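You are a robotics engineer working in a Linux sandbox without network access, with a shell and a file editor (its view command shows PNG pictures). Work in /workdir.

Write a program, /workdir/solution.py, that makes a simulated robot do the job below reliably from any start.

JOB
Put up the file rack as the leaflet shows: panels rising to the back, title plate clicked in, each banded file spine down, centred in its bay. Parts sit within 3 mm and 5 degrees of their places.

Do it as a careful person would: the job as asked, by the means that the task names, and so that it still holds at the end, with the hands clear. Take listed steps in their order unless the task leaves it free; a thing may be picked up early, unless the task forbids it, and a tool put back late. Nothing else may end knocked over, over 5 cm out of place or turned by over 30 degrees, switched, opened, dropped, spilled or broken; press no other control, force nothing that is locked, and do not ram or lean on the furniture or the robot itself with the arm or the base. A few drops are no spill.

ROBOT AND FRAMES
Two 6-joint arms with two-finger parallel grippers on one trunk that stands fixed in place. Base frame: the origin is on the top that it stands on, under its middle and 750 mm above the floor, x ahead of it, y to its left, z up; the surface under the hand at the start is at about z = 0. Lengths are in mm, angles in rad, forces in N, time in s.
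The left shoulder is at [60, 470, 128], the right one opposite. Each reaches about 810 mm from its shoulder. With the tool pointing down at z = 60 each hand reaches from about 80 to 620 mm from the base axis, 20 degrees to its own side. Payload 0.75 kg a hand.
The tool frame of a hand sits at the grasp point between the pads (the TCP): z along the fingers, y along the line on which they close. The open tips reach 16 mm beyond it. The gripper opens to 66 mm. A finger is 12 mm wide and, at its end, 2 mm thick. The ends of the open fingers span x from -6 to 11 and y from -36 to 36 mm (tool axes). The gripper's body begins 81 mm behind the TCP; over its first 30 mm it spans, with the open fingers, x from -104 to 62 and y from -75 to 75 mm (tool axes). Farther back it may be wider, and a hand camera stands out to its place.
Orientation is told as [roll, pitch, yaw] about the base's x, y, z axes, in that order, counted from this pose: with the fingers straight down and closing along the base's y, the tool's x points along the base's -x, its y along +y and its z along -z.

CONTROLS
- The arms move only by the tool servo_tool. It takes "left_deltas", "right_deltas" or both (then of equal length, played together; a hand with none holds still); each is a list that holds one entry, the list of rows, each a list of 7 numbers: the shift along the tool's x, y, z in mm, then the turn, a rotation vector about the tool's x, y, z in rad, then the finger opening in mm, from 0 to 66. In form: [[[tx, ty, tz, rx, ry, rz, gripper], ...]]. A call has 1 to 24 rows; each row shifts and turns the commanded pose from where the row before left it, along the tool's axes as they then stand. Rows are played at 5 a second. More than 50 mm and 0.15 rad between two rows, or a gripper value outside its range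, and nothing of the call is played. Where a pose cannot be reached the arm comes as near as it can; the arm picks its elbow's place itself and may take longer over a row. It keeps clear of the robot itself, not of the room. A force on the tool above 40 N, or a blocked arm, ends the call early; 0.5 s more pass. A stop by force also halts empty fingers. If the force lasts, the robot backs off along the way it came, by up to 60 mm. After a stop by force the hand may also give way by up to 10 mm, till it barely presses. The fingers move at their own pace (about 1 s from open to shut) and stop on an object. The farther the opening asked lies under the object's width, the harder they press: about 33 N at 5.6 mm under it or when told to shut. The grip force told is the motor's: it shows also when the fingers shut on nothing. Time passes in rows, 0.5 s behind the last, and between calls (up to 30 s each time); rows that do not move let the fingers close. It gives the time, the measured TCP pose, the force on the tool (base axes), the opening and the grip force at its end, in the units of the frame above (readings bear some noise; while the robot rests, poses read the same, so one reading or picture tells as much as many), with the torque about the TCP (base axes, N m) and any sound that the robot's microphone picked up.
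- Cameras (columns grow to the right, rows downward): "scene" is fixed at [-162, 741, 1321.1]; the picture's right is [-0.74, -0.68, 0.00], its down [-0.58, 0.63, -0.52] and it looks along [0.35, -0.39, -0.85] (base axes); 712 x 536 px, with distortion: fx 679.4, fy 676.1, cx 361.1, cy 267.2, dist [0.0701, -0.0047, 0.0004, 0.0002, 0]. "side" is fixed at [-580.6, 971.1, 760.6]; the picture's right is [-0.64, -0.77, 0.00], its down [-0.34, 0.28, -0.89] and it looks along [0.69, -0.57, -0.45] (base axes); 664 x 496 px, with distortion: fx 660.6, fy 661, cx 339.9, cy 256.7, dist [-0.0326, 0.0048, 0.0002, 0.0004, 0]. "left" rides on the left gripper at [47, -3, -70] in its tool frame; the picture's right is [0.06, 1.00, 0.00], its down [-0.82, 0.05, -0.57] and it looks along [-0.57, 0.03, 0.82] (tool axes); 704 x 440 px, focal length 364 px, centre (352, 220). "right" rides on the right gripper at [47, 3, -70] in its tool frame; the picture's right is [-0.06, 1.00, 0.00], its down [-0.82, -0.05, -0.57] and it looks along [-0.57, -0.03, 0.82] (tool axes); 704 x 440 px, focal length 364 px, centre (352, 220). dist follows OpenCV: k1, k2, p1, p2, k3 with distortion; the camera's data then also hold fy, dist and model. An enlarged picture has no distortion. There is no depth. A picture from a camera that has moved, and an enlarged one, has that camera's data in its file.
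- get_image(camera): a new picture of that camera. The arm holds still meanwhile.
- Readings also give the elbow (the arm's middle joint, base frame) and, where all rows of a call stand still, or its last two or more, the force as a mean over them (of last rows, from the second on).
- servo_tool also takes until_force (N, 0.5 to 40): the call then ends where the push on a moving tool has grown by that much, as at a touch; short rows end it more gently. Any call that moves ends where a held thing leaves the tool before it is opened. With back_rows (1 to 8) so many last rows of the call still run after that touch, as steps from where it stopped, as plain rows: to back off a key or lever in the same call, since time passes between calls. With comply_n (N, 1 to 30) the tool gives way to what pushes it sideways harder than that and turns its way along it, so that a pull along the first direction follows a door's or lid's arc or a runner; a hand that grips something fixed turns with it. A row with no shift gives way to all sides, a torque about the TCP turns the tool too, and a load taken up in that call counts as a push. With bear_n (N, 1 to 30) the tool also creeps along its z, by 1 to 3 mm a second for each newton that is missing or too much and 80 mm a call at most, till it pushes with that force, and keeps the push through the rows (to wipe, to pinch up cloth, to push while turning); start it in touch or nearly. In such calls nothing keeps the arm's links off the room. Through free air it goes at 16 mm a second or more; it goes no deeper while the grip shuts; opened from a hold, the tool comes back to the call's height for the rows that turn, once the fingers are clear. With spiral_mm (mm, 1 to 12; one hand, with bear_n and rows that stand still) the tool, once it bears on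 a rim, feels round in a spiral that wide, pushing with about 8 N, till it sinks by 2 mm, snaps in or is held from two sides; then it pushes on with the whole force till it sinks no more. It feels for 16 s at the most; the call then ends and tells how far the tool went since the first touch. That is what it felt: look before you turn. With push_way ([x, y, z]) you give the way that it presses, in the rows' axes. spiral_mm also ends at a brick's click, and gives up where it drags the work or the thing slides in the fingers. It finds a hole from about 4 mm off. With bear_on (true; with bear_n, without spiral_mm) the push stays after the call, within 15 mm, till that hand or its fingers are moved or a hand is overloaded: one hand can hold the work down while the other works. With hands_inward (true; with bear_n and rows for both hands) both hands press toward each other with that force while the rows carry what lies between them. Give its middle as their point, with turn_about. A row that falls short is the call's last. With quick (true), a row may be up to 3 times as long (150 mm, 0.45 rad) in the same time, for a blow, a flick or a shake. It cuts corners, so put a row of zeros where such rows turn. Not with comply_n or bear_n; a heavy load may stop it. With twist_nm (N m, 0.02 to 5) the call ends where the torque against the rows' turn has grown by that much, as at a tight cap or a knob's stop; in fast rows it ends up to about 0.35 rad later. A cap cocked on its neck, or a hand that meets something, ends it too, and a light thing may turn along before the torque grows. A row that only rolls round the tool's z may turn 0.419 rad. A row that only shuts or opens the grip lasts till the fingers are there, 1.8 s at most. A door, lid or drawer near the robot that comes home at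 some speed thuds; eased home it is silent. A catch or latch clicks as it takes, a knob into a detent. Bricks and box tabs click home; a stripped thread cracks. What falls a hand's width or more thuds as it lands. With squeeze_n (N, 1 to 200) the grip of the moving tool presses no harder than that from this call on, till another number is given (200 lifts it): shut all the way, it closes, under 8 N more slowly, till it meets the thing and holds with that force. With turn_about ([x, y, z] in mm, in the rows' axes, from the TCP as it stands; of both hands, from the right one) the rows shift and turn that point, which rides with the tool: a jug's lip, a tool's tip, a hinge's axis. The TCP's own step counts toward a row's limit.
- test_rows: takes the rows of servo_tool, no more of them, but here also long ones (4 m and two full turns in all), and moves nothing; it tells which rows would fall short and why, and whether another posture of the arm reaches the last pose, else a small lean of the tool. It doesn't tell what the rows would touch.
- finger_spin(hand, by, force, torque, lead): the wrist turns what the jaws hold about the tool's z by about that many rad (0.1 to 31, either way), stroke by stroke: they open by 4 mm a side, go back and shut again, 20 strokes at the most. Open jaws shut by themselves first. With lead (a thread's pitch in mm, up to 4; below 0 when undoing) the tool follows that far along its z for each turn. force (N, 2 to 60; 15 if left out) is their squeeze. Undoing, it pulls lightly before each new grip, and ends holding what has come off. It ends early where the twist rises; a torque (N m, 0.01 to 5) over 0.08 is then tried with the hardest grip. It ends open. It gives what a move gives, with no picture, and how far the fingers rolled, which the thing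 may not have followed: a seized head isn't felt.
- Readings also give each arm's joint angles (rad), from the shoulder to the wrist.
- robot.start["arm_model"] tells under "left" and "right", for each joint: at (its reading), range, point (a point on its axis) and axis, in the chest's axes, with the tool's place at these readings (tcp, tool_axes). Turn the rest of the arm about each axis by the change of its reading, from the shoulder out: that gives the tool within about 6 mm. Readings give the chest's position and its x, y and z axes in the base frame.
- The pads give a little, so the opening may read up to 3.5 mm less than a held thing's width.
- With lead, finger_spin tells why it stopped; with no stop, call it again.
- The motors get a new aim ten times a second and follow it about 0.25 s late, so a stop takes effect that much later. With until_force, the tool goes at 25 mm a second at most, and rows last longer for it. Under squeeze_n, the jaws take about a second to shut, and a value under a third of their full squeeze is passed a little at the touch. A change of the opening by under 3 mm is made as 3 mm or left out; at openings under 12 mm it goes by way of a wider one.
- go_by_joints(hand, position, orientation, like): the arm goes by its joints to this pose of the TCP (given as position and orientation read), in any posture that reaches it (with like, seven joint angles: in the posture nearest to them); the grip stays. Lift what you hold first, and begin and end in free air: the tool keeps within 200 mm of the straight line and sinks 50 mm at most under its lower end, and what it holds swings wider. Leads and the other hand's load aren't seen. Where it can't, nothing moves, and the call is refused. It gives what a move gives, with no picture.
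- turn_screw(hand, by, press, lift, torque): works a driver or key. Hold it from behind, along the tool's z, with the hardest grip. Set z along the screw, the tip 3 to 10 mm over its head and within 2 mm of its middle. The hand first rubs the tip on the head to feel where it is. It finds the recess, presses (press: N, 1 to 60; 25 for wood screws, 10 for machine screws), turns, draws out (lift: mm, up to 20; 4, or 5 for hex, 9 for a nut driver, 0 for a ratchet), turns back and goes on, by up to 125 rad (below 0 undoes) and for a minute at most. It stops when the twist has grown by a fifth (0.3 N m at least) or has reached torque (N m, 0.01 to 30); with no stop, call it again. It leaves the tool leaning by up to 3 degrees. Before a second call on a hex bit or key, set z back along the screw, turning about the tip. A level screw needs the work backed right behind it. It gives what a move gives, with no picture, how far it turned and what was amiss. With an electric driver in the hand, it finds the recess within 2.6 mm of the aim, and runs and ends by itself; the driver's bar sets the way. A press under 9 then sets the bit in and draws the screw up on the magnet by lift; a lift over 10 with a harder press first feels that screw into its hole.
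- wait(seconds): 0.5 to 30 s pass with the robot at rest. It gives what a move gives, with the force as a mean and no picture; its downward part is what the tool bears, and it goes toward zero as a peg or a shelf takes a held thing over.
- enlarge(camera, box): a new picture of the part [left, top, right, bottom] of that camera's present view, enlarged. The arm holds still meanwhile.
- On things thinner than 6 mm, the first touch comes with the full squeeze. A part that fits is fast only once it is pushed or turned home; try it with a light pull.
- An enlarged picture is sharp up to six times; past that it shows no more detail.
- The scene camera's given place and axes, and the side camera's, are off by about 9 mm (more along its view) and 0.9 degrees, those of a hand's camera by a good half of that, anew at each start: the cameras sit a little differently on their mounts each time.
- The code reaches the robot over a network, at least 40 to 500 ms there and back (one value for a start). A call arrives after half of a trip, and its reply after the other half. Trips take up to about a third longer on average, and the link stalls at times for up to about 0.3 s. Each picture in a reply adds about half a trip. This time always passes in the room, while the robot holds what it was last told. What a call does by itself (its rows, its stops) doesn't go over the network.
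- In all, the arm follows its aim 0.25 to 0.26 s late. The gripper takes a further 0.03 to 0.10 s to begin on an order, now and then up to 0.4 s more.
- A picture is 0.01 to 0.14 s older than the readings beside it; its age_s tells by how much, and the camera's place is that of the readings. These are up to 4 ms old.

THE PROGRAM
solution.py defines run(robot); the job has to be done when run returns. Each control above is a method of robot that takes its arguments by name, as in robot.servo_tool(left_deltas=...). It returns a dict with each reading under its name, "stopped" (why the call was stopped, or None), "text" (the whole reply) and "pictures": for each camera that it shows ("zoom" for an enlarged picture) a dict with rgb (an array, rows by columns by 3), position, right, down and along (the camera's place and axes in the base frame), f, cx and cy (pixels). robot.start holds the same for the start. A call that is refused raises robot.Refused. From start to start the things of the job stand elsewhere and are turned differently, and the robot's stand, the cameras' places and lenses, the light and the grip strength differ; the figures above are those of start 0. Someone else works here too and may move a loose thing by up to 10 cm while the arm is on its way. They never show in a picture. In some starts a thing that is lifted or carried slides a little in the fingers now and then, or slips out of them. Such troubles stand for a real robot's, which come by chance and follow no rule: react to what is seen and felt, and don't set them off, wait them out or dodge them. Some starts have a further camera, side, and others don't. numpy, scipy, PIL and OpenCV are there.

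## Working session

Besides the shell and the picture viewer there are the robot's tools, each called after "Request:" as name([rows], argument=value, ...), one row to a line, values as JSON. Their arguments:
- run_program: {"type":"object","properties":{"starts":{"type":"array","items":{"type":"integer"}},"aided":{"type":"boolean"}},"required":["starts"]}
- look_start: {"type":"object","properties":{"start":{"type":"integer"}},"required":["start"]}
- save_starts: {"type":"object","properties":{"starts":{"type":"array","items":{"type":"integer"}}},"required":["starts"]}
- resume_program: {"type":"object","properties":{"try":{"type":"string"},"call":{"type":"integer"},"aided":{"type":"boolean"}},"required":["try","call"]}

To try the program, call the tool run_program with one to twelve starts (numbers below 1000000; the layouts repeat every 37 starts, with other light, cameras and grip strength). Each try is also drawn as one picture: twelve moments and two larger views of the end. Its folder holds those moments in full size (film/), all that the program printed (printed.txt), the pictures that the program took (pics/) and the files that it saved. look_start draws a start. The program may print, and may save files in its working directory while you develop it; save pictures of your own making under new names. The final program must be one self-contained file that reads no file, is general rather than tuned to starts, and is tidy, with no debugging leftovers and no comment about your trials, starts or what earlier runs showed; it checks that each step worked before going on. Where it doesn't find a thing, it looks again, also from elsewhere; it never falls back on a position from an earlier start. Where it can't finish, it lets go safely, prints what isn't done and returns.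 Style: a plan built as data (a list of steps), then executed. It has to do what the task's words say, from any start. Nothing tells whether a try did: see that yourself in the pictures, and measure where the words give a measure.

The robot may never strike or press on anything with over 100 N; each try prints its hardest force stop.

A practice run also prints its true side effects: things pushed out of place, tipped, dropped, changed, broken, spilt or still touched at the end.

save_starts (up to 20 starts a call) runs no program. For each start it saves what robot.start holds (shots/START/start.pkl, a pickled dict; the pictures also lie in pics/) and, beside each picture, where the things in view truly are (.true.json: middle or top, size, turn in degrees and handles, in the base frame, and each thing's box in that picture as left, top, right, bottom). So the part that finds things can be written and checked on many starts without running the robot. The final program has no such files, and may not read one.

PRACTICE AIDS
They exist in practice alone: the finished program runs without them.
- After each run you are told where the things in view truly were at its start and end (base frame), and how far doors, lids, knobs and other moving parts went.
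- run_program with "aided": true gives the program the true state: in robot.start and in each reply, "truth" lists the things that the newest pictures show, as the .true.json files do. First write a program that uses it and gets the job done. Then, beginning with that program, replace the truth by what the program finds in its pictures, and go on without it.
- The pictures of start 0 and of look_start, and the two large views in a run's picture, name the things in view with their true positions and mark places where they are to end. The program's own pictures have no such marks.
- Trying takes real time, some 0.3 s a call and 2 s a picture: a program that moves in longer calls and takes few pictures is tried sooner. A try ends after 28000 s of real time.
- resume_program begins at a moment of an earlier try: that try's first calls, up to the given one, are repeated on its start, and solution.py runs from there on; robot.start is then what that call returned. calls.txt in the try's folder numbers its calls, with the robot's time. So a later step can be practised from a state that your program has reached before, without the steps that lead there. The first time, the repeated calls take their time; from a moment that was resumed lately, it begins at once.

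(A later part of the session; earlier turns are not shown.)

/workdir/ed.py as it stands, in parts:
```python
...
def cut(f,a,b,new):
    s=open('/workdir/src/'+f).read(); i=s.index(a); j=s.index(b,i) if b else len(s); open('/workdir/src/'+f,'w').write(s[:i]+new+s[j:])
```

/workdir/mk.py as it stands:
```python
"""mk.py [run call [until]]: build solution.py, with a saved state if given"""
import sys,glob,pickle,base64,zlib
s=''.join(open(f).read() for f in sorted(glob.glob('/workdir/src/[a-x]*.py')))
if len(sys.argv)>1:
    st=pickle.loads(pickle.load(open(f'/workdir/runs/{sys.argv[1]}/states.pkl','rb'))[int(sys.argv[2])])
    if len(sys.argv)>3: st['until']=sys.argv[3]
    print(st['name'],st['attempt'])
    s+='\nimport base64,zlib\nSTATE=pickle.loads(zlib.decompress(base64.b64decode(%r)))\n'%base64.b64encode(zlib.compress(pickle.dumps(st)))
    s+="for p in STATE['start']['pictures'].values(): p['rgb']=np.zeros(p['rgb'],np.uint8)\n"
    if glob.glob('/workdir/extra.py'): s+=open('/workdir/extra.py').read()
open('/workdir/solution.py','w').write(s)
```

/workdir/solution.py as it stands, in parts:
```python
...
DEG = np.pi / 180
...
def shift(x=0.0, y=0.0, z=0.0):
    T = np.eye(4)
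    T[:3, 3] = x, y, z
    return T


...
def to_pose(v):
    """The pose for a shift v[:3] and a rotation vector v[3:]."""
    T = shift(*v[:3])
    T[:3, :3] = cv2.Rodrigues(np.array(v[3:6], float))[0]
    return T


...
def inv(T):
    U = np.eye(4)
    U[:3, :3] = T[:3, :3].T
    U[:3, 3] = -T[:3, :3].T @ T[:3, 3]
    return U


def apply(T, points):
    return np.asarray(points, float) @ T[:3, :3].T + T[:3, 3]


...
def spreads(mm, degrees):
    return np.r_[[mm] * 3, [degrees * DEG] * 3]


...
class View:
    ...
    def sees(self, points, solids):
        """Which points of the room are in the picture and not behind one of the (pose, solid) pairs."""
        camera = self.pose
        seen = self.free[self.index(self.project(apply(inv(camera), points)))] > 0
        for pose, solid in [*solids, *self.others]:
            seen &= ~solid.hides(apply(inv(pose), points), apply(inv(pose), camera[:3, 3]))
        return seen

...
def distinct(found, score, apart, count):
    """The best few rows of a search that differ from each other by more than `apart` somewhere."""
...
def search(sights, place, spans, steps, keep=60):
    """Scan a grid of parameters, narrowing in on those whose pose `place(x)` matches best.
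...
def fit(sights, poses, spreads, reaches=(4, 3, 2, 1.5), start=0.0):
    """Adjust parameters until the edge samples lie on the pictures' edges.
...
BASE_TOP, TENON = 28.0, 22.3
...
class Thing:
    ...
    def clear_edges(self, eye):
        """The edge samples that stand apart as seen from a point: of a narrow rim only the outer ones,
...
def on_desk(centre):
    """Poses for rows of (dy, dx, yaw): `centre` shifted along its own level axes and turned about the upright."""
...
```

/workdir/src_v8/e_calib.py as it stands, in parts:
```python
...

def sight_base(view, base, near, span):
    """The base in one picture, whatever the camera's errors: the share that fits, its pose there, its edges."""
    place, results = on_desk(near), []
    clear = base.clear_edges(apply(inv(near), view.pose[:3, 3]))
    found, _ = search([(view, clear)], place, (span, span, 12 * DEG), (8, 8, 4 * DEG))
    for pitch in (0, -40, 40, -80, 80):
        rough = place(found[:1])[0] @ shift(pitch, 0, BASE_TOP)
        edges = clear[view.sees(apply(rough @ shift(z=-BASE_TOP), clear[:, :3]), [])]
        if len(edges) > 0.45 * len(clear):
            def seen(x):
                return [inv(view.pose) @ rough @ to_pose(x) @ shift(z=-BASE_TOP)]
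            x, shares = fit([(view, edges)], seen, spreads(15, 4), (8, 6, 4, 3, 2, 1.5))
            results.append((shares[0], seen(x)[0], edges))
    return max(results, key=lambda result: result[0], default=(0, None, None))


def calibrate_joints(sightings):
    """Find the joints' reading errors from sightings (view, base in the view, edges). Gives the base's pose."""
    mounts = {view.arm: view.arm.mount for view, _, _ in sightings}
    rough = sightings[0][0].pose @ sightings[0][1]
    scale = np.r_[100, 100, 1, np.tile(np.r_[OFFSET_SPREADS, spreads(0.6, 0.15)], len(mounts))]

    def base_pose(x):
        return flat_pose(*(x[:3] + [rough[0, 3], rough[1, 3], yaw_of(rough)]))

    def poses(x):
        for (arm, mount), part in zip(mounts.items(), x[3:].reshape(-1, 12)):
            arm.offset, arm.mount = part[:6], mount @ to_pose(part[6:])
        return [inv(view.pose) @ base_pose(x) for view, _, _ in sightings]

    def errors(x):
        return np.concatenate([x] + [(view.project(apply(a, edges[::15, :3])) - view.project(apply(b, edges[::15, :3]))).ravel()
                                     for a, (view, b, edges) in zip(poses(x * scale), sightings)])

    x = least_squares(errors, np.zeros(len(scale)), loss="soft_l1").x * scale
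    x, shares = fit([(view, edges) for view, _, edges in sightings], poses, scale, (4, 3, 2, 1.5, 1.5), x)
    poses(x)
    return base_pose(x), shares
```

```bash
cd /workdir && cat ed.py && cp -r src src_v9 && python - <<'E'
from ed import *
cut('e_calib.py','def sight_base(view','def calibrate_joints','''def sight_base(view, base, near, span):
    """The base in one picture, whatever the camera's errors: the share that fits, its pose there, its edges."""
    def place(rows):
        poses = on_desk(near)(rows)
        poses[:, 2, 3] += rows[:, 3]
        return poses

    clear, results = base.clear_edges(apply(inv(near), view.pose[:3, 3])), []
    found, _ = distinct(*search([(view, clear)], place, (span, span, 12 * DEG, 24), (8, 8, 4 * DEG, 12)), 6, 2)
    for pose, pitch in product(place(found), (0, -40, 40, -80, 80)):
        rough = pose @ shift(pitch, 0, BASE_TOP)
        edges = clear[view.sees(apply(rough @ shift(z=-BASE_TOP), clear[:, :3]), [])]
        if len(edges) > 0.45 * len(clear):
            def seen(x):
                return [inv(view.pose) @ rough @ to_pose(x) @ shift(z=-BASE_TOP)]
            x, shares = fit([(view, edges)], seen, spreads(15, 4), (8, 6, 4, 3, 2, 1.5))
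            results.append((shares[0], seen(x)[0], edges))
    return max(results, key=lambda result: result[0], default=(0, None, None))


''')
E
sed -n 30,62p src/e_calib.py; python mk.py; python -m pyflakes solution.py 2>/dev/null | head; python -c "import solution"; cat dryall.sh; cat rep.py
```

```text
def sub(f,a,b,n=1):
    s=open('/workdir/src/'+f).read(); assert s.count(a)>=1,(f,a); assert n==0 or s.count(a)==n,(f,a,s.count(a)); open('/workdir/src/'+f,'w').write(s.replace(a,b))
def cut(f,a,b,new):
    s=open('/workdir/src/'+f).read(); i=s.index(a); j=s.index(b,i) if b else len(s); open('/workdir/src/'+f,'w').write(s[:i]+new+s[j:])
    if not good:
        raise Trouble(f"the {arm.side} camera does not make out its fingers")
    arm.mount = arm.told_mount @ to_pose(np.median(good, axis=0))


def sight_base(view, base, near, span):
    """The base in one picture, whatever the camera's errors: the share that fits, its pose there, its edges."""
    def place(rows):
        poses = on_desk(near)(rows)
        poses[:, 2, 3] += rows[:, 3]
        return poses

    clear, results = base.clear_edges(apply(inv(near), view.pose[:3, 3])), []
    found, _ = distinct(*search([(view, clear)], place, (span, span, 12 * DEG, 24), (8, 8, 4 * DEG, 12)), 6, 2)
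    for pose, pitch in product(place(found), (0, -40, 40, -80, 80)):
        rough = pose @ shift(pitch, 0, BASE_TOP)
        edges = clear[view.sees(apply(rough @ shift(z=-BASE_TOP), clear[:, :3]), [])]
        if len(edges) > 0.45 * len(clear):
            def seen(x):
                return [inv(view.pose) @ rough @ to_pose(x) @ shift(z=-BASE_TOP)]
            x, shares = fit([(view, edges)], seen, spreads(15, 4), (8, 6, 4, 3, 2, 1.5))
            results.append((shares[0], seen(x)[0], edges))
    return max(results, key=lambda result: result[0], default=(0, None, None))


def calibrate_joints(sightings):
    """Find the joints' reading errors from sightings (view, base in the view, edges). Gives the base's pose."""
    mounts = {view.arm: view.arm.mount for view, _, _ in sightings}
    rough = sightings[0][0].pose @ sightings[0][1]
    scale = np.r_[100, 100, 1, np.tile(np.r_[OFFSET_SPREADS, spreads(0.6, 0.15)], len(mounts))]

    def base_pose(x):
        return flat_pose(*(x[:3] + [rough[0, 3], rough[1, 3], yaw_of(rough)]))
export OMP_NUM_THREADS=1 OPENBLAS_NUM_THREADS=1
python dry.py half 0 > o0.txt 2>&1 &
python dry.py half 1 > o1.txt 2>&1
wait; sort -n o0.txt o1.txt | grep -v 'ok \[\]' | cut -c1-260; cat o0.txt o1.txt | grep -c ' ok '
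"""rep.py run-prefix: summary of dev logs"""
import sys,glob,re,numpy as np
for f in sorted(glob.glob(f'/workdir/runs/{sys.argv[1]}*/dev.txt')):
    L=open(f).read().split('\n'); print('#####',f.split('/')[-2],L[-2][:60],[l for l in L if l.startswith('==')][-1].split()[-3:])
    step=''; leans=[]
    for i,l in enumerate(L):
        if l.startswith('=='): step=l[3:]
        m=re.search(r'sh (\S+)/(\S+) err \[([^\]]*)\]',l); odd=l.startswith(('Could','Trace','Not')) or (l.startswith('   #') and 'snap' not in l)
        if m:
            e=np.array(m.group(3).split(),float); sp=float(m.group(2))
            odd=sp<.8 or (l.startswith('  watch') and (abs(e).max()>2.2 or float(m.group(1))<.8)) or abs(e).max()>9
        if l.startswith('    level'): odd=float(re.findall(r'\[([^\]]*)\]',l)[0].split()[2])>(13 if 'panel' in step else 5)
        if odd: print('  [%s]'%step[:28].replace('put in the ',''),l.strip()[:135])
        m=re.search(r'lean (\d{5})',l)
        if m and (not leans or leans[-1][1]!=m.group(1)): leans.append((step.replace('put in the ','')[:6],m.group(1)))
    print('  leans',leans,'downs',sum(l.startswith('    down') for l in L))
```

Request:
run_program(starts=[226,230,231,232,233,234,235,236], aided=true)

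```text
start 226: the program ran to its end; ended at 1265 s after 613 calls; force stops 0; side effects: none; picture: runs/031_start226/film.png
truly, at the start (base frame, mm): slotted rack base middle [320.0, 181.0, 14.0], turned -89.0 degrees; lowest rack panel middle [345.0, 486.0, 50.0], turned -90.0 degrees; low rack panel middle [345.0, 618.0, 60.0], turned -90.0 degrees; medium rack panel middle [345.0, 442.0, 70.0], turned -90.0 degrees; tall rack panel middle [345.0, 574.0, 80.0], turned -90.0 degrees; tallest rack panel middle [345.0, 536.0, 90.0], turned -90.0 degrees; blue banded file middle [380.0, -131.0, 126.0], turned -91.0 degrees; orange banded file middle [382.0, -23.0, 126.0], turned -91.0 degrees; purple banded file middle [378.0, -184.0, 126.0], turned -91.0 degrees; yellow banded file middle [381.0, -77.0, 126.0], turned -91.0 degrees; title plate middle [220.0, 530.0, 25.0], turned -90.0 degrees; dusting cloth middle [333.0, -418.0, 83.0], its own corners [[461.0, -401.0, 75.0], [450.0, -387.0, 80.0], [452.0, -384.0, 86.0], [452.0, -410.0, 91.0]], 27% lying open; panel holder middle [315.0, 530.0, 10.0], turned -90.0 degrees; black-spined folder cover middle [411.0, -442.0, 63.0], turned to -0.0 degrees (shut 0.0, open 182.0); sky-blue folder cover middle [433.0, -441.0, 71.0], turned to -0.0 degrees (shut 0.0, open 182.0); video adapter box flap middle [319.0, -672.0, 118.0], turned to 0.0 degrees (shut 0.0, open 165.0)
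truly, at the end (base frame, mm): slotted rack base middle [319.0, 211.0, 14.0], turned -88.0 degrees; lowest rack panel middle [259.0, 208.0, 53.0], turned -178.0 degrees; low rack panel middle [299.0, 210.0, 63.0], turned -178.0 degrees; medium rack panel middle [339.0, 211.0, 73.0], turned -178.0 degrees; tall rack panel middle [379.0, 213.0, 83.0], turned -178.0 degrees; tallest rack panel middle [419.0, 214.0, 93.0], turned -178.0 degrees; blue banded file middle [279.0, 209.0, 146.0], turned 2.0 degrees; orange banded file middle [320.0, 210.0, 146.0], turned 2.0 degrees; purple banded file middle [359.0, 211.0, 146.0], turned 2.0 degrees; yellow banded file middle [399.0, 213.0, 146.0], turned 2.0 degrees; title plate middle [215.0, 208.0, 33.0], turned -89.0 degrees; dusting cloth middle [333.0, -418.0, 83.0], its own corners [[461.0, -401.0, 75.0], [450.0, -387.0, 80.0], [452.0, -384.0, 86.0], [452.0, -410.0, 91.0]], 27% lying open; black-spined folder cover middle [411.0, -442.0, 63.0], turned to -0.0 degrees (shut 0.0, open 182.0); sky-blue folder cover middle [433.0, -441.0, 71.0], turned to -0.0 degrees (shut 0.0, open 182.0); black-spined folder middle [416.0, -429.0, 54.0], turned -98.0 degrees; sky-blue folder middle [439.0, -428.0, 68.0], turned -98.0 degrees
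truly, parts that move: black-spined folder cover turns from 0 (shut) to 182 (open) degrees: -0 at the start, -0 to -0 on the way, -0 at the end; sky-blue folder cover turns from 0 (shut) to 182 (open) degrees: -0 at the start, -0 to -0 on the way, -0 at the end; video adapter box flap turns from 0 (shut) to 165 (open) degrees: 0 at the start, 0 to 0 on the way, 0 at the end; stationery drawer slides from 0 (shut) to 270 (open) mm: 0 at the start, 0 to 0 on the way, 0 at the end
The rack is put up.

start 230: the program ran to its end; ended at 1330 s after 556 calls; force stops 0; side effects: none; picture: runs/031_start230/film.png
truly, at the start (base frame, mm): slotted rack base middle [314.0, 201.0, 14.0], turned -89.0 degrees; lowest rack panel middle [345.0, 486.0, 50.0], turned -90.0 degrees; low rack panel middle [345.0, 618.0, 60.0], turned -90.0 degrees; medium rack panel middle [345.0, 442.0, 70.0], turned -90.0 degrees; tall rack panel middle [345.0, 574.0, 80.0], turned -90.0 degrees; tallest rack panel middle [345.0, 536.0, 90.0], turned -90.0 degrees; blue banded file middle [357.0, -171.0, 126.0], turned -82.0 degrees; orange banded file middle [342.0, -64.0, 126.0], turned -82.0 degrees; purple banded file middle [365.0, -225.0, 126.0], turned -82.0 degrees; yellow banded file middle [350.0, -118.0, 126.0], turned -82.0 degrees; title plate middle [220.0, 530.0, 25.0], turned -90.0 degrees; dusting cloth middle [333.0, -418.0, 83.0], its own corners [[461.0, -401.0, 75.0], [450.0, -387.0, 80.0], [452.0, -384.0, 86.0], [452.0, -410.0, 91.0]], 27% lying open; file rack leaflet middle [554.0, 480.0, 133.0], turned -90.0 degrees; video adapter box flap middle [319.0, -672.0, 118.0], turned to 0.0 degrees (shut 0.0, open 165.0); black-spined folder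 cover middle [411.0, -442.0, 63.0], turned to -0.0 degrees (shut 0.0, open 182.0); sky-blue folder cover middle [433.0, -441.0, 71.0], turned to -0.0 degrees (shut 0.0, open 182.0)
truly, at the end (base frame, mm): slotted rack base middle [314.0, 200.0, 14.0], turned -89.0 degrees; lowest rack panel middle [254.0, 199.0, 53.0], turned -179.0 degrees; low rack panel middle [294.0, 200.0, 63.0], turned -179.0 degrees; medium rack panel middle [334.0, 201.0, 73.0], turned -179.0 degrees; tall rack panel middle [374.0, 201.0, 83.0], turned -179.0 degrees; tallest rack panel middle [414.0, 202.0, 93.0], turned -179.0 degrees; blue banded file middle [275.0, 200.0, 146.0], turned 1.0 degrees; orange banded file middle [314.0, 201.0, 146.0], turned 1.0 degrees; purple banded file middle [355.0, 200.0, 146.0], turned 1.0 degrees; yellow banded file middle [394.0, 201.0, 146.0], turned 1.0 degrees; title plate middle [210.0, 199.0, 33.0], turned -89.0 degrees; dusting cloth middle [333.0, -418.0, 83.0], its own corners [[461.0, -401.0, 75.0], [450.0, -387.0, 80.0], [452.0, -384.0, 86.0], [452.0, -410.0, 91.0]], 27% lying open; black-spined folder cover middle [411.0, -442.0, 63.0], turned to -0.0 degrees (shut 0.0, open 182.0); sky-blue folder cover middle [433.0, -441.0, 71.0], turned to -0.0 degrees (shut 0.0, open 182.0); black-spined folder middle [416.0, -429.0, 54.0], turned -98.0 degrees; sky-blue folder middle [439.0, -428.0, 68.0], turned -98.0 degrees
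truly, parts that move: video adapter box flap turns from 0 (shut) to 165 (open) degrees: 0 at the start, 0 to 0 on the way, 0 at the end; black-spined folder cover turns from 0 (shut) to 182 (open) degrees: -0 at the start, -0 to -0 on the way, -0 at the end; sky-blue folder cover turns from 0 (shut) to 182 (open) degrees: -0 at the start, -0 to -0 on the way, -0 at the end
The rack is put up.

start 231: the program ran to its end; ended at 1331 s after 639 calls; force stops 0; side effects: none; picture: runs/031_start231/film.png
truly, at the start (base frame, mm): slotted rack base middle [320.0, 10.0, 14.0], turned -90.0 degrees; lowest rack panel middle [345.0, 286.0, 50.0], turned -90.0 degrees; low rack panel middle [345.0, 418.0, 60.0], turned -90.0 degrees; medium rack panel middle [345.0, 242.0, 70.0], turned -90.0 degrees; tall rack panel middle [345.0, 374.0, 80.0], turned -90.0 degrees; tallest rack panel middle [345.0, 336.0, 90.0], turned -90.0 degrees; blue banded file middle [406.0, -327.0, 126.0], turned -105.0 degrees; orange banded file middle [434.0, -222.0, 126.0], turned -105.0 degrees; purple banded file middle [391.0, -379.0, 126.0], turned -105.0 degrees; yellow banded file middle [420.0, -274.0, 126.0], turned -105.0 degrees; title plate middle [220.0, 330.0, 25.0], turned -90.0 degrees; panel holder middle [315.0, 330.0, 10.0], turned -90.0 degrees; file rack leaflet middle [555.0, 292.0, 133.0], turned -90.0 degrees; folder stand middle [413.0, -301.0, 25.0], turned -105.0 degrees; document envelope middle [694.0, -34.0, 186.0], turned -88.0 degrees; document envelope middle [718.0, -33.0, 181.0], turned -88.0 degrees
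truly, at the end (base frame, mm): slotted rack base middle [319.0, 51.0, 14.0], turned -91.0 degrees; lowest rack panel middle [259.0, 52.0, 53.0], turned 179.0 degrees; low rack panel middle [299.0, 51.0, 63.0], turned 179.0 degrees; medium rack panel middle [340.0, 50.0, 73.0], turned 179.0 degrees; tall rack panel middle [379.0, 49.0, 83.0], turned 179.0 degrees; tallest rack panel middle [419.0, 49.0, 93.0], turned 179.0 degrees; blue banded file middle [279.0, 51.0, 146.0], turned -1.0 degrees; orange banded file middle [320.0, 50.0, 146.0], turned -1.0 degrees; purple banded file middle [359.0, 50.0, 146.0], turned -1.0 degrees; yellow banded file middle [398.0, 49.0, 146.0], turned -1.0 degrees; title plate middle [215.0, 53.0, 33.0], turned -91.0 degrees; dusting cloth middle [333.0, -618.0, 83.0], its own corners [[461.0, -602.0, 75.0], [450.0, -587.0, 80.0], [452.0, -584.0, 86.0], [451.0, -610.0, 91.0]], 27% lying open; panel holder middle [315.0, 330.0, 10.0], turned -90.0 degrees; folder stand middle [413.0, -301.0, 25.0], turned -105.0 degrees; black-spined folder middle [416.0, -629.0, 54.0], turned -98.0 degrees; sky-blue folder middle [439.0, -629.0, 68.0], turned -98.0 degrees
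truly, parts that move: black-spined folder cover turns from 0 (shut) to 182 (open) degrees: -0 at the start, -0 to -0 on the way, -0 at the end; stationery drawer slides from 0 (shut) to 270 (open) mm: 0 at the start, 0 to 0 on the way, 0 at the end; sky-blue folder cover turns from 0 (shut) to 182 (open) degrees: -0 at the start, -0 to -0 on the way, -0 at the end
Could not put in the orange file: the left arm was stopped: stopped in row 6 (left hand): the held thing left the tool; the comman
Could not fetch the blue file: the right arm was stopped: stopped in row 8 (right hand): the held thing left the tool; the command
The rack is put up.

start 232: the program ran to its end; ended at 1362 s after 565 calls; force stops 0; side effects: none; picture: runs/031_start232/film.png
truly, at the start (base frame, mm): slotted rack base middle [321.0, 205.0, 14.0], turned -90.0 degrees; lowest rack panel middle [345.0, 486.0, 50.0], turned -90.0 degrees; low rack panel middle [345.0, 618.0, 60.0], turned -90.0 degrees; medium rack panel middle [345.0, 442.0, 70.0], turned -90.0 degrees; tall rack panel middle [345.0, 574.0, 80.0], turned -90.0 degrees; tallest rack panel middle [345.0, 536.0, 90.0], turned -90.0 degrees; blue banded file middle [374.0, -165.0, 126.0], turned -81.0 degrees; orange banded file middle [358.0, -58.0, 126.0], turned -81.0 degrees; purple banded file middle [382.0, -219.0, 126.0], turned -81.0 degrees; yellow banded file middle [366.0, -112.0, 126.0], turned -81.0 degrees; title plate middle [220.0, 530.0, 25.0], turned -90.0 degrees; dusting cloth middle [333.0, -418.0, 83.0], its own corners [[461.0, -401.0, 75.0], [450.0, -387.0, 80.0], [452.0, -384.0, 86.0], [452.0, -410.0, 91.0]], 27% lying open; panel holder middle [315.0, 530.0, 10.0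], turned -90.0 degrees; black-spined folder cover middle [411.0, -442.0, 63.0], turned to -0.0 degrees (shut 0.0, open 182.0); sky-blue folder cover middle [433.0, -441.0, 71.0], turned to -0.0 degrees (shut 0.0, open 182.0); video adapter box flap middle [319.0, -672.0, 118.0], turned to 0.0 degrees (shut 0.0, open 165.0)
truly, at the end (base frame, mm): slotted rack base middle [321.0, 205.0, 14.0], turned -90.0 degrees; lowest rack panel middle [261.0, 204.0, 53.0], turned -180.0 degrees; low rack panel middle [301.0, 205.0, 63.0], turned -180.0 degrees; medium rack panel middle [341.0, 205.0, 73.0], turned -180.0 degrees; tall rack panel middle [381.0, 205.0, 83.0], turned -180.0 degrees; tallest rack panel middle [425.0, 206.0, 93.0], turned -180.0 degrees; blue banded file middle [281.0, 205.0, 146.0], turned 0.0 degrees; orange banded file middle [321.0, 205.0, 146.0], turned 0.0 degrees; purple banded file middle [362.0, 205.0, 146.0], turned 0.0 degrees; yellow banded file middle [402.0, 205.0, 146.0], turned 0.0 degrees; title plate middle [217.0, 205.0, 33.0], turned -90.0 degrees; dusting cloth middle [333.0, -418.0, 83.0], its own corners [[461.0, -401.0, 75.0], [450.0, -387.0, 80.0], [452.0, -384.0, 86.0], [452.0, -410.0, 91.0]], 27% lying open; black-spined folder cover middle [411.0, -442.0, 63.0], turned to -0.0 degrees (shut 0.0, open 182.0); sky-blue folder cover middle [433.0, -441.0, 71.0], turned to -0.0 degrees (shut 0.0, open 182.0); sky-blue folder middle [439.0, -428.0, 68.0], turned -98.0 degrees; black-spined folder middle [416.0, -429.0, 54.0], turned -98.0 degrees
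truly, parts that move: black-spined folder cover turns from 0 (shut) to 182 (open) degrees: -0 at the start, -0 to -0 on the way, -0 at the end; sky-blue folder cover turns from 0 (shut) to 182 (open) degrees: -0 at the start, -0 to -0 on the way, -0 at the end; video adapter box flap turns from 0 (shut) to 165 (open) degrees: 0 at the start, 0 to 0 on the way, 0 at the end; stationery drawer slides from 0 (shut) to 270 (open) mm: 0 at the start, 0 to 0 on the way, 0 at the end
Could not fetch the orange file: the right arm was stopped: no way there.
The rack is put up.

start 233: the program ran to its end; ended at 1355 s after 617 calls; force stops 0; side effects: none; picture: runs/031_start233/film.png
truly, at the start (base frame, mm): slotted rack base middle [320.0, 10.0, 14.0], turned -90.0 degrees; lowest rack panel middle [345.0, 286.0, 50.0], turned -90.0 degrees; low rack panel middle [345.0, 418.0, 60.0], turned -90.0 degrees; medium rack panel middle [345.0, 242.0, 70.0], turned -90.0 degrees; tall rack panel middle [345.0, 374.0, 80.0], turned -90.0 degrees; tallest rack panel middle [345.0, 336.0, 90.0], turned -90.0 degrees; blue banded file middle [416.0, -311.0, 126.0], turned -71.0 degrees; orange banded file middle [381.0, -209.0, 126.0], turned -71.0 degrees; purple banded file middle [441.0, -360.0, 126.0], turned -71.0 degrees; yellow banded file middle [399.0, -260.0, 126.0], turned -71.0 degrees; title plate middle [220.0, 330.0, 25.0], turned -90.0 degrees; panel holder middle [315.0, 330.0, 10.0], turned -90.0 degrees; file rack leaflet middle [558.0, 298.0, 133.0], turned -89.0 degrees; folder stand middle [408.0, -286.0, 25.0], turned -71.0 degrees; document envelope middle [694.0, -34.0, 186.0], turned -88.0 degrees; document envelope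 middle [718.0, -33.0, 181.0], turned -88.0 degrees
truly, at the end (base frame, mm): slotted rack base middle [317.0, 31.0, 14.0], turned -90.0 degrees; lowest rack panel middle [258.0, 31.0, 53.0], turned -180.0 degrees; low rack panel middle [297.0, 31.0, 63.0], turned -180.0 degrees; medium rack panel middle [337.0, 31.0, 73.0], turned -180.0 degrees; tall rack panel middle [377.0, 31.0, 83.0], turned -180.0 degrees; tallest rack panel middle [417.0, 31.0, 93.0], turned -180.0 degrees; blue banded file middle [276.0, 31.0, 146.0], turned 0.0 degrees; orange banded file middle [317.0, 32.0, 146.0], turned 0.0 degrees; purple banded file middle [357.0, 31.0, 146.0], turned 0.0 degrees; yellow banded file middle [397.0, 33.0, 146.0], turned 0.0 degrees; title plate middle [213.0, 31.0, 33.0], turned -90.0 degrees; dusting cloth middle [333.0, -618.0, 83.0], its own corners [[461.0, -602.0, 75.0], [450.0, -587.0, 80.0], [452.0, -584.0, 86.0], [451.0, -610.0, 91.0]], 27% lying open; panel holder middle [315.0, 330.0, 10.0], turned -90.0 degrees; folder stand middle [408.0, -286.0, 25.0], turned -71.0 degrees; black-spined folder middle [416.0, -629.0, 54.0], turned -98.0 degrees; sky-blue folder middle [439.0, -629.0, 68.0], turned -98.0 degrees
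truly, parts that move: black-spined folder cover turns from 0 (shut) to 182 (open) degrees: -0 at the start, -0 to -0 on the way, -0 at the end; stationery drawer slides from 0 (shut) to 270 (open) mm: 0 at the start, 0 to 0 on the way, 0 at the end
Could not put in the purple file: the purple file does not stand in the middle of its bay.
The rack is put up.

start 234: the program ran to its end; ended at 1208 s after 582 calls; force stops 0; side effects: none; picture: runs/031_start234/film.png
truly, at the start (base frame, mm): slotted rack base middle [313.0, 112.0, 14.0], turned -93.0 degrees; lowest rack panel middle [345.0, 436.0, 50.0], turned -90.0 degrees; low rack panel middle [345.0, 568.0, 60.0], turned -90.0 degrees; medium rack panel middle [345.0, 392.0, 70.0], turned -90.0 degrees; tall rack panel middle [345.0, 524.0, 80.0], turned -90.0 degrees; tallest rack panel middle [345.0, 486.0, 90.0], turned -90.0 degrees; blue banded file middle [345.0, -189.0, 126.0], turned -102.0 degrees; orange banded file middle [368.0, -84.0, 126.0], turned -102.0 degrees; purple banded file middle [333.0, -242.0, 126.0], turned -102.0 degrees; yellow banded file middle [356.0, -137.0, 126.0], turned -102.0 degrees; title plate middle [220.0, 480.0, 25.0], turned -90.0 degrees; dusting cloth middle [333.0, -468.0, 83.0], its own corners [[461.0, -451.0, 75.0], [450.0, -437.0, 80.0], [452.0, -434.0, 86.0], [452.0, -460.0, 91.0]], 27% lying open; file rack leaflet middle [554.0, 430.0, 133.0], turned -90.0 degrees; panel holder middle [315.0, 480.0, 10.0], turned -90.0 degrees; black-spined folder cover middle [411.0, -492.0, 63.0], turned to -0.0 degrees (shut 0.0, open 182.0); sky-blue folder cover middle [433.0, -491.0, 71.0], turned to -0.0 degrees (shut 0.0, open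 182.0)
truly, at the end (base frame, mm): slotted rack base middle [312.0, 152.0, 14.0], turned -93.0 degrees; lowest rack panel middle [252.0, 155.0, 53.0], turned 177.0 degrees; low rack panel middle [292.0, 153.0, 63.0], turned 176.0 degrees; medium rack panel middle [332.0, 150.0, 73.0], turned 177.0 degrees; tall rack panel middle [372.0, 148.0, 83.0], turned 177.0 degrees; tallest rack panel middle [412.0, 146.0, 93.0], turned 177.0 degrees; blue banded file middle [271.0, 153.0, 146.0], turned -4.0 degrees; orange banded file middle [313.0, 152.0, 146.0], turned -3.0 degrees; purple banded file middle [352.0, 149.0, 146.0], turned -3.0 degrees; yellow banded file middle [392.0, 147.0, 146.0], turned -3.0 degrees; title plate middle [208.0, 158.0, 33.0], turned -94.0 degrees; dusting cloth middle [333.0, -468.0, 83.0], its own corners [[461.0, -451.0, 75.0], [450.0, -437.0, 80.0], [452.0, -434.0, 86.0], [452.0, -460.0, 91.0]], 27% lying open; black-spined folder cover middle [411.0, -492.0, 63.0], turned to -0.0 degrees (shut 0.0, open 182.0); sky-blue folder cover middle [433.0, -491.0, 71.0], turned to -0.0 degrees (shut 0.0, open 182.0); black-spined folder middle [416.0, -479.0, 54.0], turned -98.0 degrees; sky-blue folder middle [439.0, -478.0, 68.0], turned -98.0 degrees
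truly, parts that move: black-spined folder cover turns from 0 (shut) to 182 (open) degrees: -0 at the start, -0 to -0 on the way, -0 at the end; sky-blue folder cover turns from 0 (shut) to 182 (open) degrees: -0 at the start, -0 to -0 on the way, -0 at the end; stationery drawer slides from 0 (shut) to 270 (open) mm: 0 at the start, 0 to 0 on the way, 0 at the end
The rack is put up.

start 235: the program ran to its end; ended at 1286 s after 633 calls; force stops 0; side effects: none; picture: runs/031_start235/film.png
truly, at the start (base frame, mm): slotted rack base middle [320.0, 210.0, 14.0], turned -90.0 degrees; lowest rack panel middle [345.0, 486.0, 50.0], turned -90.0 degrees; low rack panel middle [345.0, 618.0, 60.0], turned -90.0 degrees; medium rack panel middle [345.0, 442.0, 70.0], turned -90.0 degrees; tall rack panel middle [345.0, 574.0, 80.0], turned -90.0 degrees; tallest rack panel middle [345.0, 536.0, 90.0], turned -90.0 degrees; blue banded file middle [421.0, -148.0, 126.0], turned -81.0 degrees; orange banded file middle [405.0, -42.0, 126.0], turned -81.0 degrees; purple banded file middle [429.0, -202.0, 126.0], turned -81.0 degrees; yellow banded file middle [413.0, -95.0, 126.0], turned -81.0 degrees; title plate middle [220.0, 530.0, 25.0], turned -90.0 degrees; dusting cloth middle [333.0, -418.0, 83.0], its own corners [[461.0, -401.0, 75.0], [450.0, -387.0, 80.0], [452.0, -384.0, 86.0], [452.0, -410.0, 91.0]], 27% lying open; black-spined folder cover middle [411.0, -442.0, 63.0], turned to -0.0 degrees (shut 0.0, open 182.0); sky-blue folder cover middle [433.0, -441.0, 71.0], turned to -0.0 degrees (shut 0.0, open 182.0); video adapter box flap middle [319.0, -672.0, 118.0], turned to 0.0 degrees (shut 0.0, open 165.0); sky-blue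 folder middle [439.0, -428.0, 68.0], turned -98.0 degrees
truly, at the end (base frame, mm): slotted rack base middle [320.0, 210.0, 14.0], turned -90.0 degrees; lowest rack panel middle [260.0, 209.0, 53.0], turned 180.0 degrees; low rack panel middle [300.0, 209.0, 63.0], turned 180.0 degrees; medium rack panel middle [340.0, 209.0, 73.0], turned 180.0 degrees; tall rack panel middle [380.0, 209.0, 83.0], turned 180.0 degrees; tallest rack panel middle [420.0, 210.0, 93.0], turned 180.0 degrees; blue banded file middle [280.0, 209.0, 146.0], turned 0.0 degrees; orange banded file middle [320.0, 210.0, 146.0], turned 0.0 degrees; purple banded file middle [360.0, 209.0, 146.0], turned 0.0 degrees; yellow banded file middle [400.0, 210.0, 146.0], turned 0.0 degrees; title plate middle [216.0, 210.0, 33.0], turned -90.0 degrees; dusting cloth middle [333.0, -418.0, 83.0], its own corners [[461.0, -401.0, 75.0], [450.0, -387.0, 80.0], [452.0, -384.0, 86.0], [452.0, -410.0, 91.0]], 27% lying open; black-spined folder cover middle [411.0, -442.0, 63.0], turned to -0.0 degrees (shut 0.0, open 182.0); sky-blue folder cover middle [433.0, -441.0, 71.0], turned to -0.0 degrees (shut 0.0, open 182.0); black-spined folder middle [416.0, -429.0, 54.0], turned -98.0 degrees; sky-blue folder middle [439.0, -428.0, 68.0], turned -98.0 degrees
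truly, parts that move: black-spined folder cover turns from 0 (shut) to 182 (open) degrees: -0 at the start, -0 to -0 on the way, -0 at the end; sky-blue folder cover turns from 0 (shut) to 182 (open) degrees: -0 at the start, -0 to -0 on the way, -0 at the end; video adapter box flap turns from 0 (shut) to 165 (open) degrees: 0 at the start, 0 to 0 on the way, 0 at the end; stationery drawer slides from 0 (shut) to 270 (open) mm: 0 at the start, 0 to 0 on the way, 0 at the end
Could not put in the 170 mm panel: the 170 mm panel or the base is not where it should be.
Could not straighten the panels: the 170 mm panel does not sit in its slot.
The rack is put up.

start 236: the program ran to its end; ended at 1151 s after 573 calls; force stops 0; side effects: none; picture: runs/031_start236/film.png
truly, at the start (base frame, mm): slotted rack base middle [320.0, 10.0, 14.0], turned -90.0 degrees; lowest rack panel middle [345.0, 286.0, 50.0], turned -90.0 degrees; low rack panel middle [345.0, 418.0, 60.0], turned -90.0 degrees; medium rack panel middle [345.0, 242.0, 70.0], turned -90.0 degrees; tall rack panel middle [345.0, 374.0, 80.0], turned -90.0 degrees; tallest rack panel middle [345.0, 336.0, 90.0], turned -90.0 degrees; blue banded file middle [374.0, -328.0, 126.0], turned -101.0 degrees; orange banded file middle [395.0, -222.0, 126.0], turned -101.0 degrees; purple banded file middle [363.0, -381.0, 126.0], turned -101.0 degrees; yellow banded file middle [385.0, -275.0, 126.0], turned -101.0 degrees; title plate middle [220.0, 330.0, 25.0], turned -90.0 degrees; panel holder middle [315.0, 330.0, 10.0], turned -90.0 degrees; file rack leaflet middle [554.0, 280.0, 133.0], turned -90.0 degrees; folder stand middle [379.0, -301.0, 25.0], turned -101.0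 degrees; document envelope middle [694.0, -33.0, 186.0], turned -88.0 degrees; document envelope middle [718.0, -33.0, 181.0], turned -88.0 degrees
truly, at the end (base frame, mm): slotted rack base middle [317.0, 29.0, 14.0], turned -90.0 degrees; lowest rack panel middle [257.0, 29.0, 53.0], turned 180.0 degrees; low rack panel middle [297.0, 29.0, 63.0], turned 180.0 degrees; medium rack panel middle [337.0, 29.0, 73.0], turned 180.0 degrees; tall rack panel middle [377.0, 30.0, 83.0], turned 180.0 degrees; tallest rack panel middle [417.0, 29.0, 93.0], turned 180.0 degrees; blue banded file middle [276.0, 28.0, 146.0], turned 0.0 degrees; orange banded file middle [317.0, 29.0, 146.0], turned 0.0 degrees; purple banded file middle [356.0, 29.0, 146.0], turned 0.0 degrees; yellow banded file middle [397.0, 29.0, 146.0], turned 0.0 degrees; title plate middle [213.0, 29.0, 33.0], turned -90.0 degrees; dusting cloth middle [333.0, -618.0, 83.0], its own corners [[461.0, -601.0, 75.0], [450.0, -587.0, 80.0], [452.0, -584.0, 86.0], [452.0, -610.0, 91.0]], 27% lying open; panel holder middle [315.0, 330.0, 10.0], turned -90.0 degrees; folder stand middle [379.0, -301.0, 25.0], turned -101.0 degrees; black-spined folder middle [416.0, -629.0, 54.0], turned -98.0 degrees; sky-blue folder middle [439.0, -628.0, 68.0], turned -98.0 degrees
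truly, parts that move: black-spined folder cover turns from 0 (shut) to 182 (open) degrees: -0 at the start, -0 to -0 on the way, -0 at the end; sky-blue folder cover turns from 0 (shut) to 182 (open) degrees: -0 at the start, -0 to -0 on the way, -0 at the end
The rack is put up.
```

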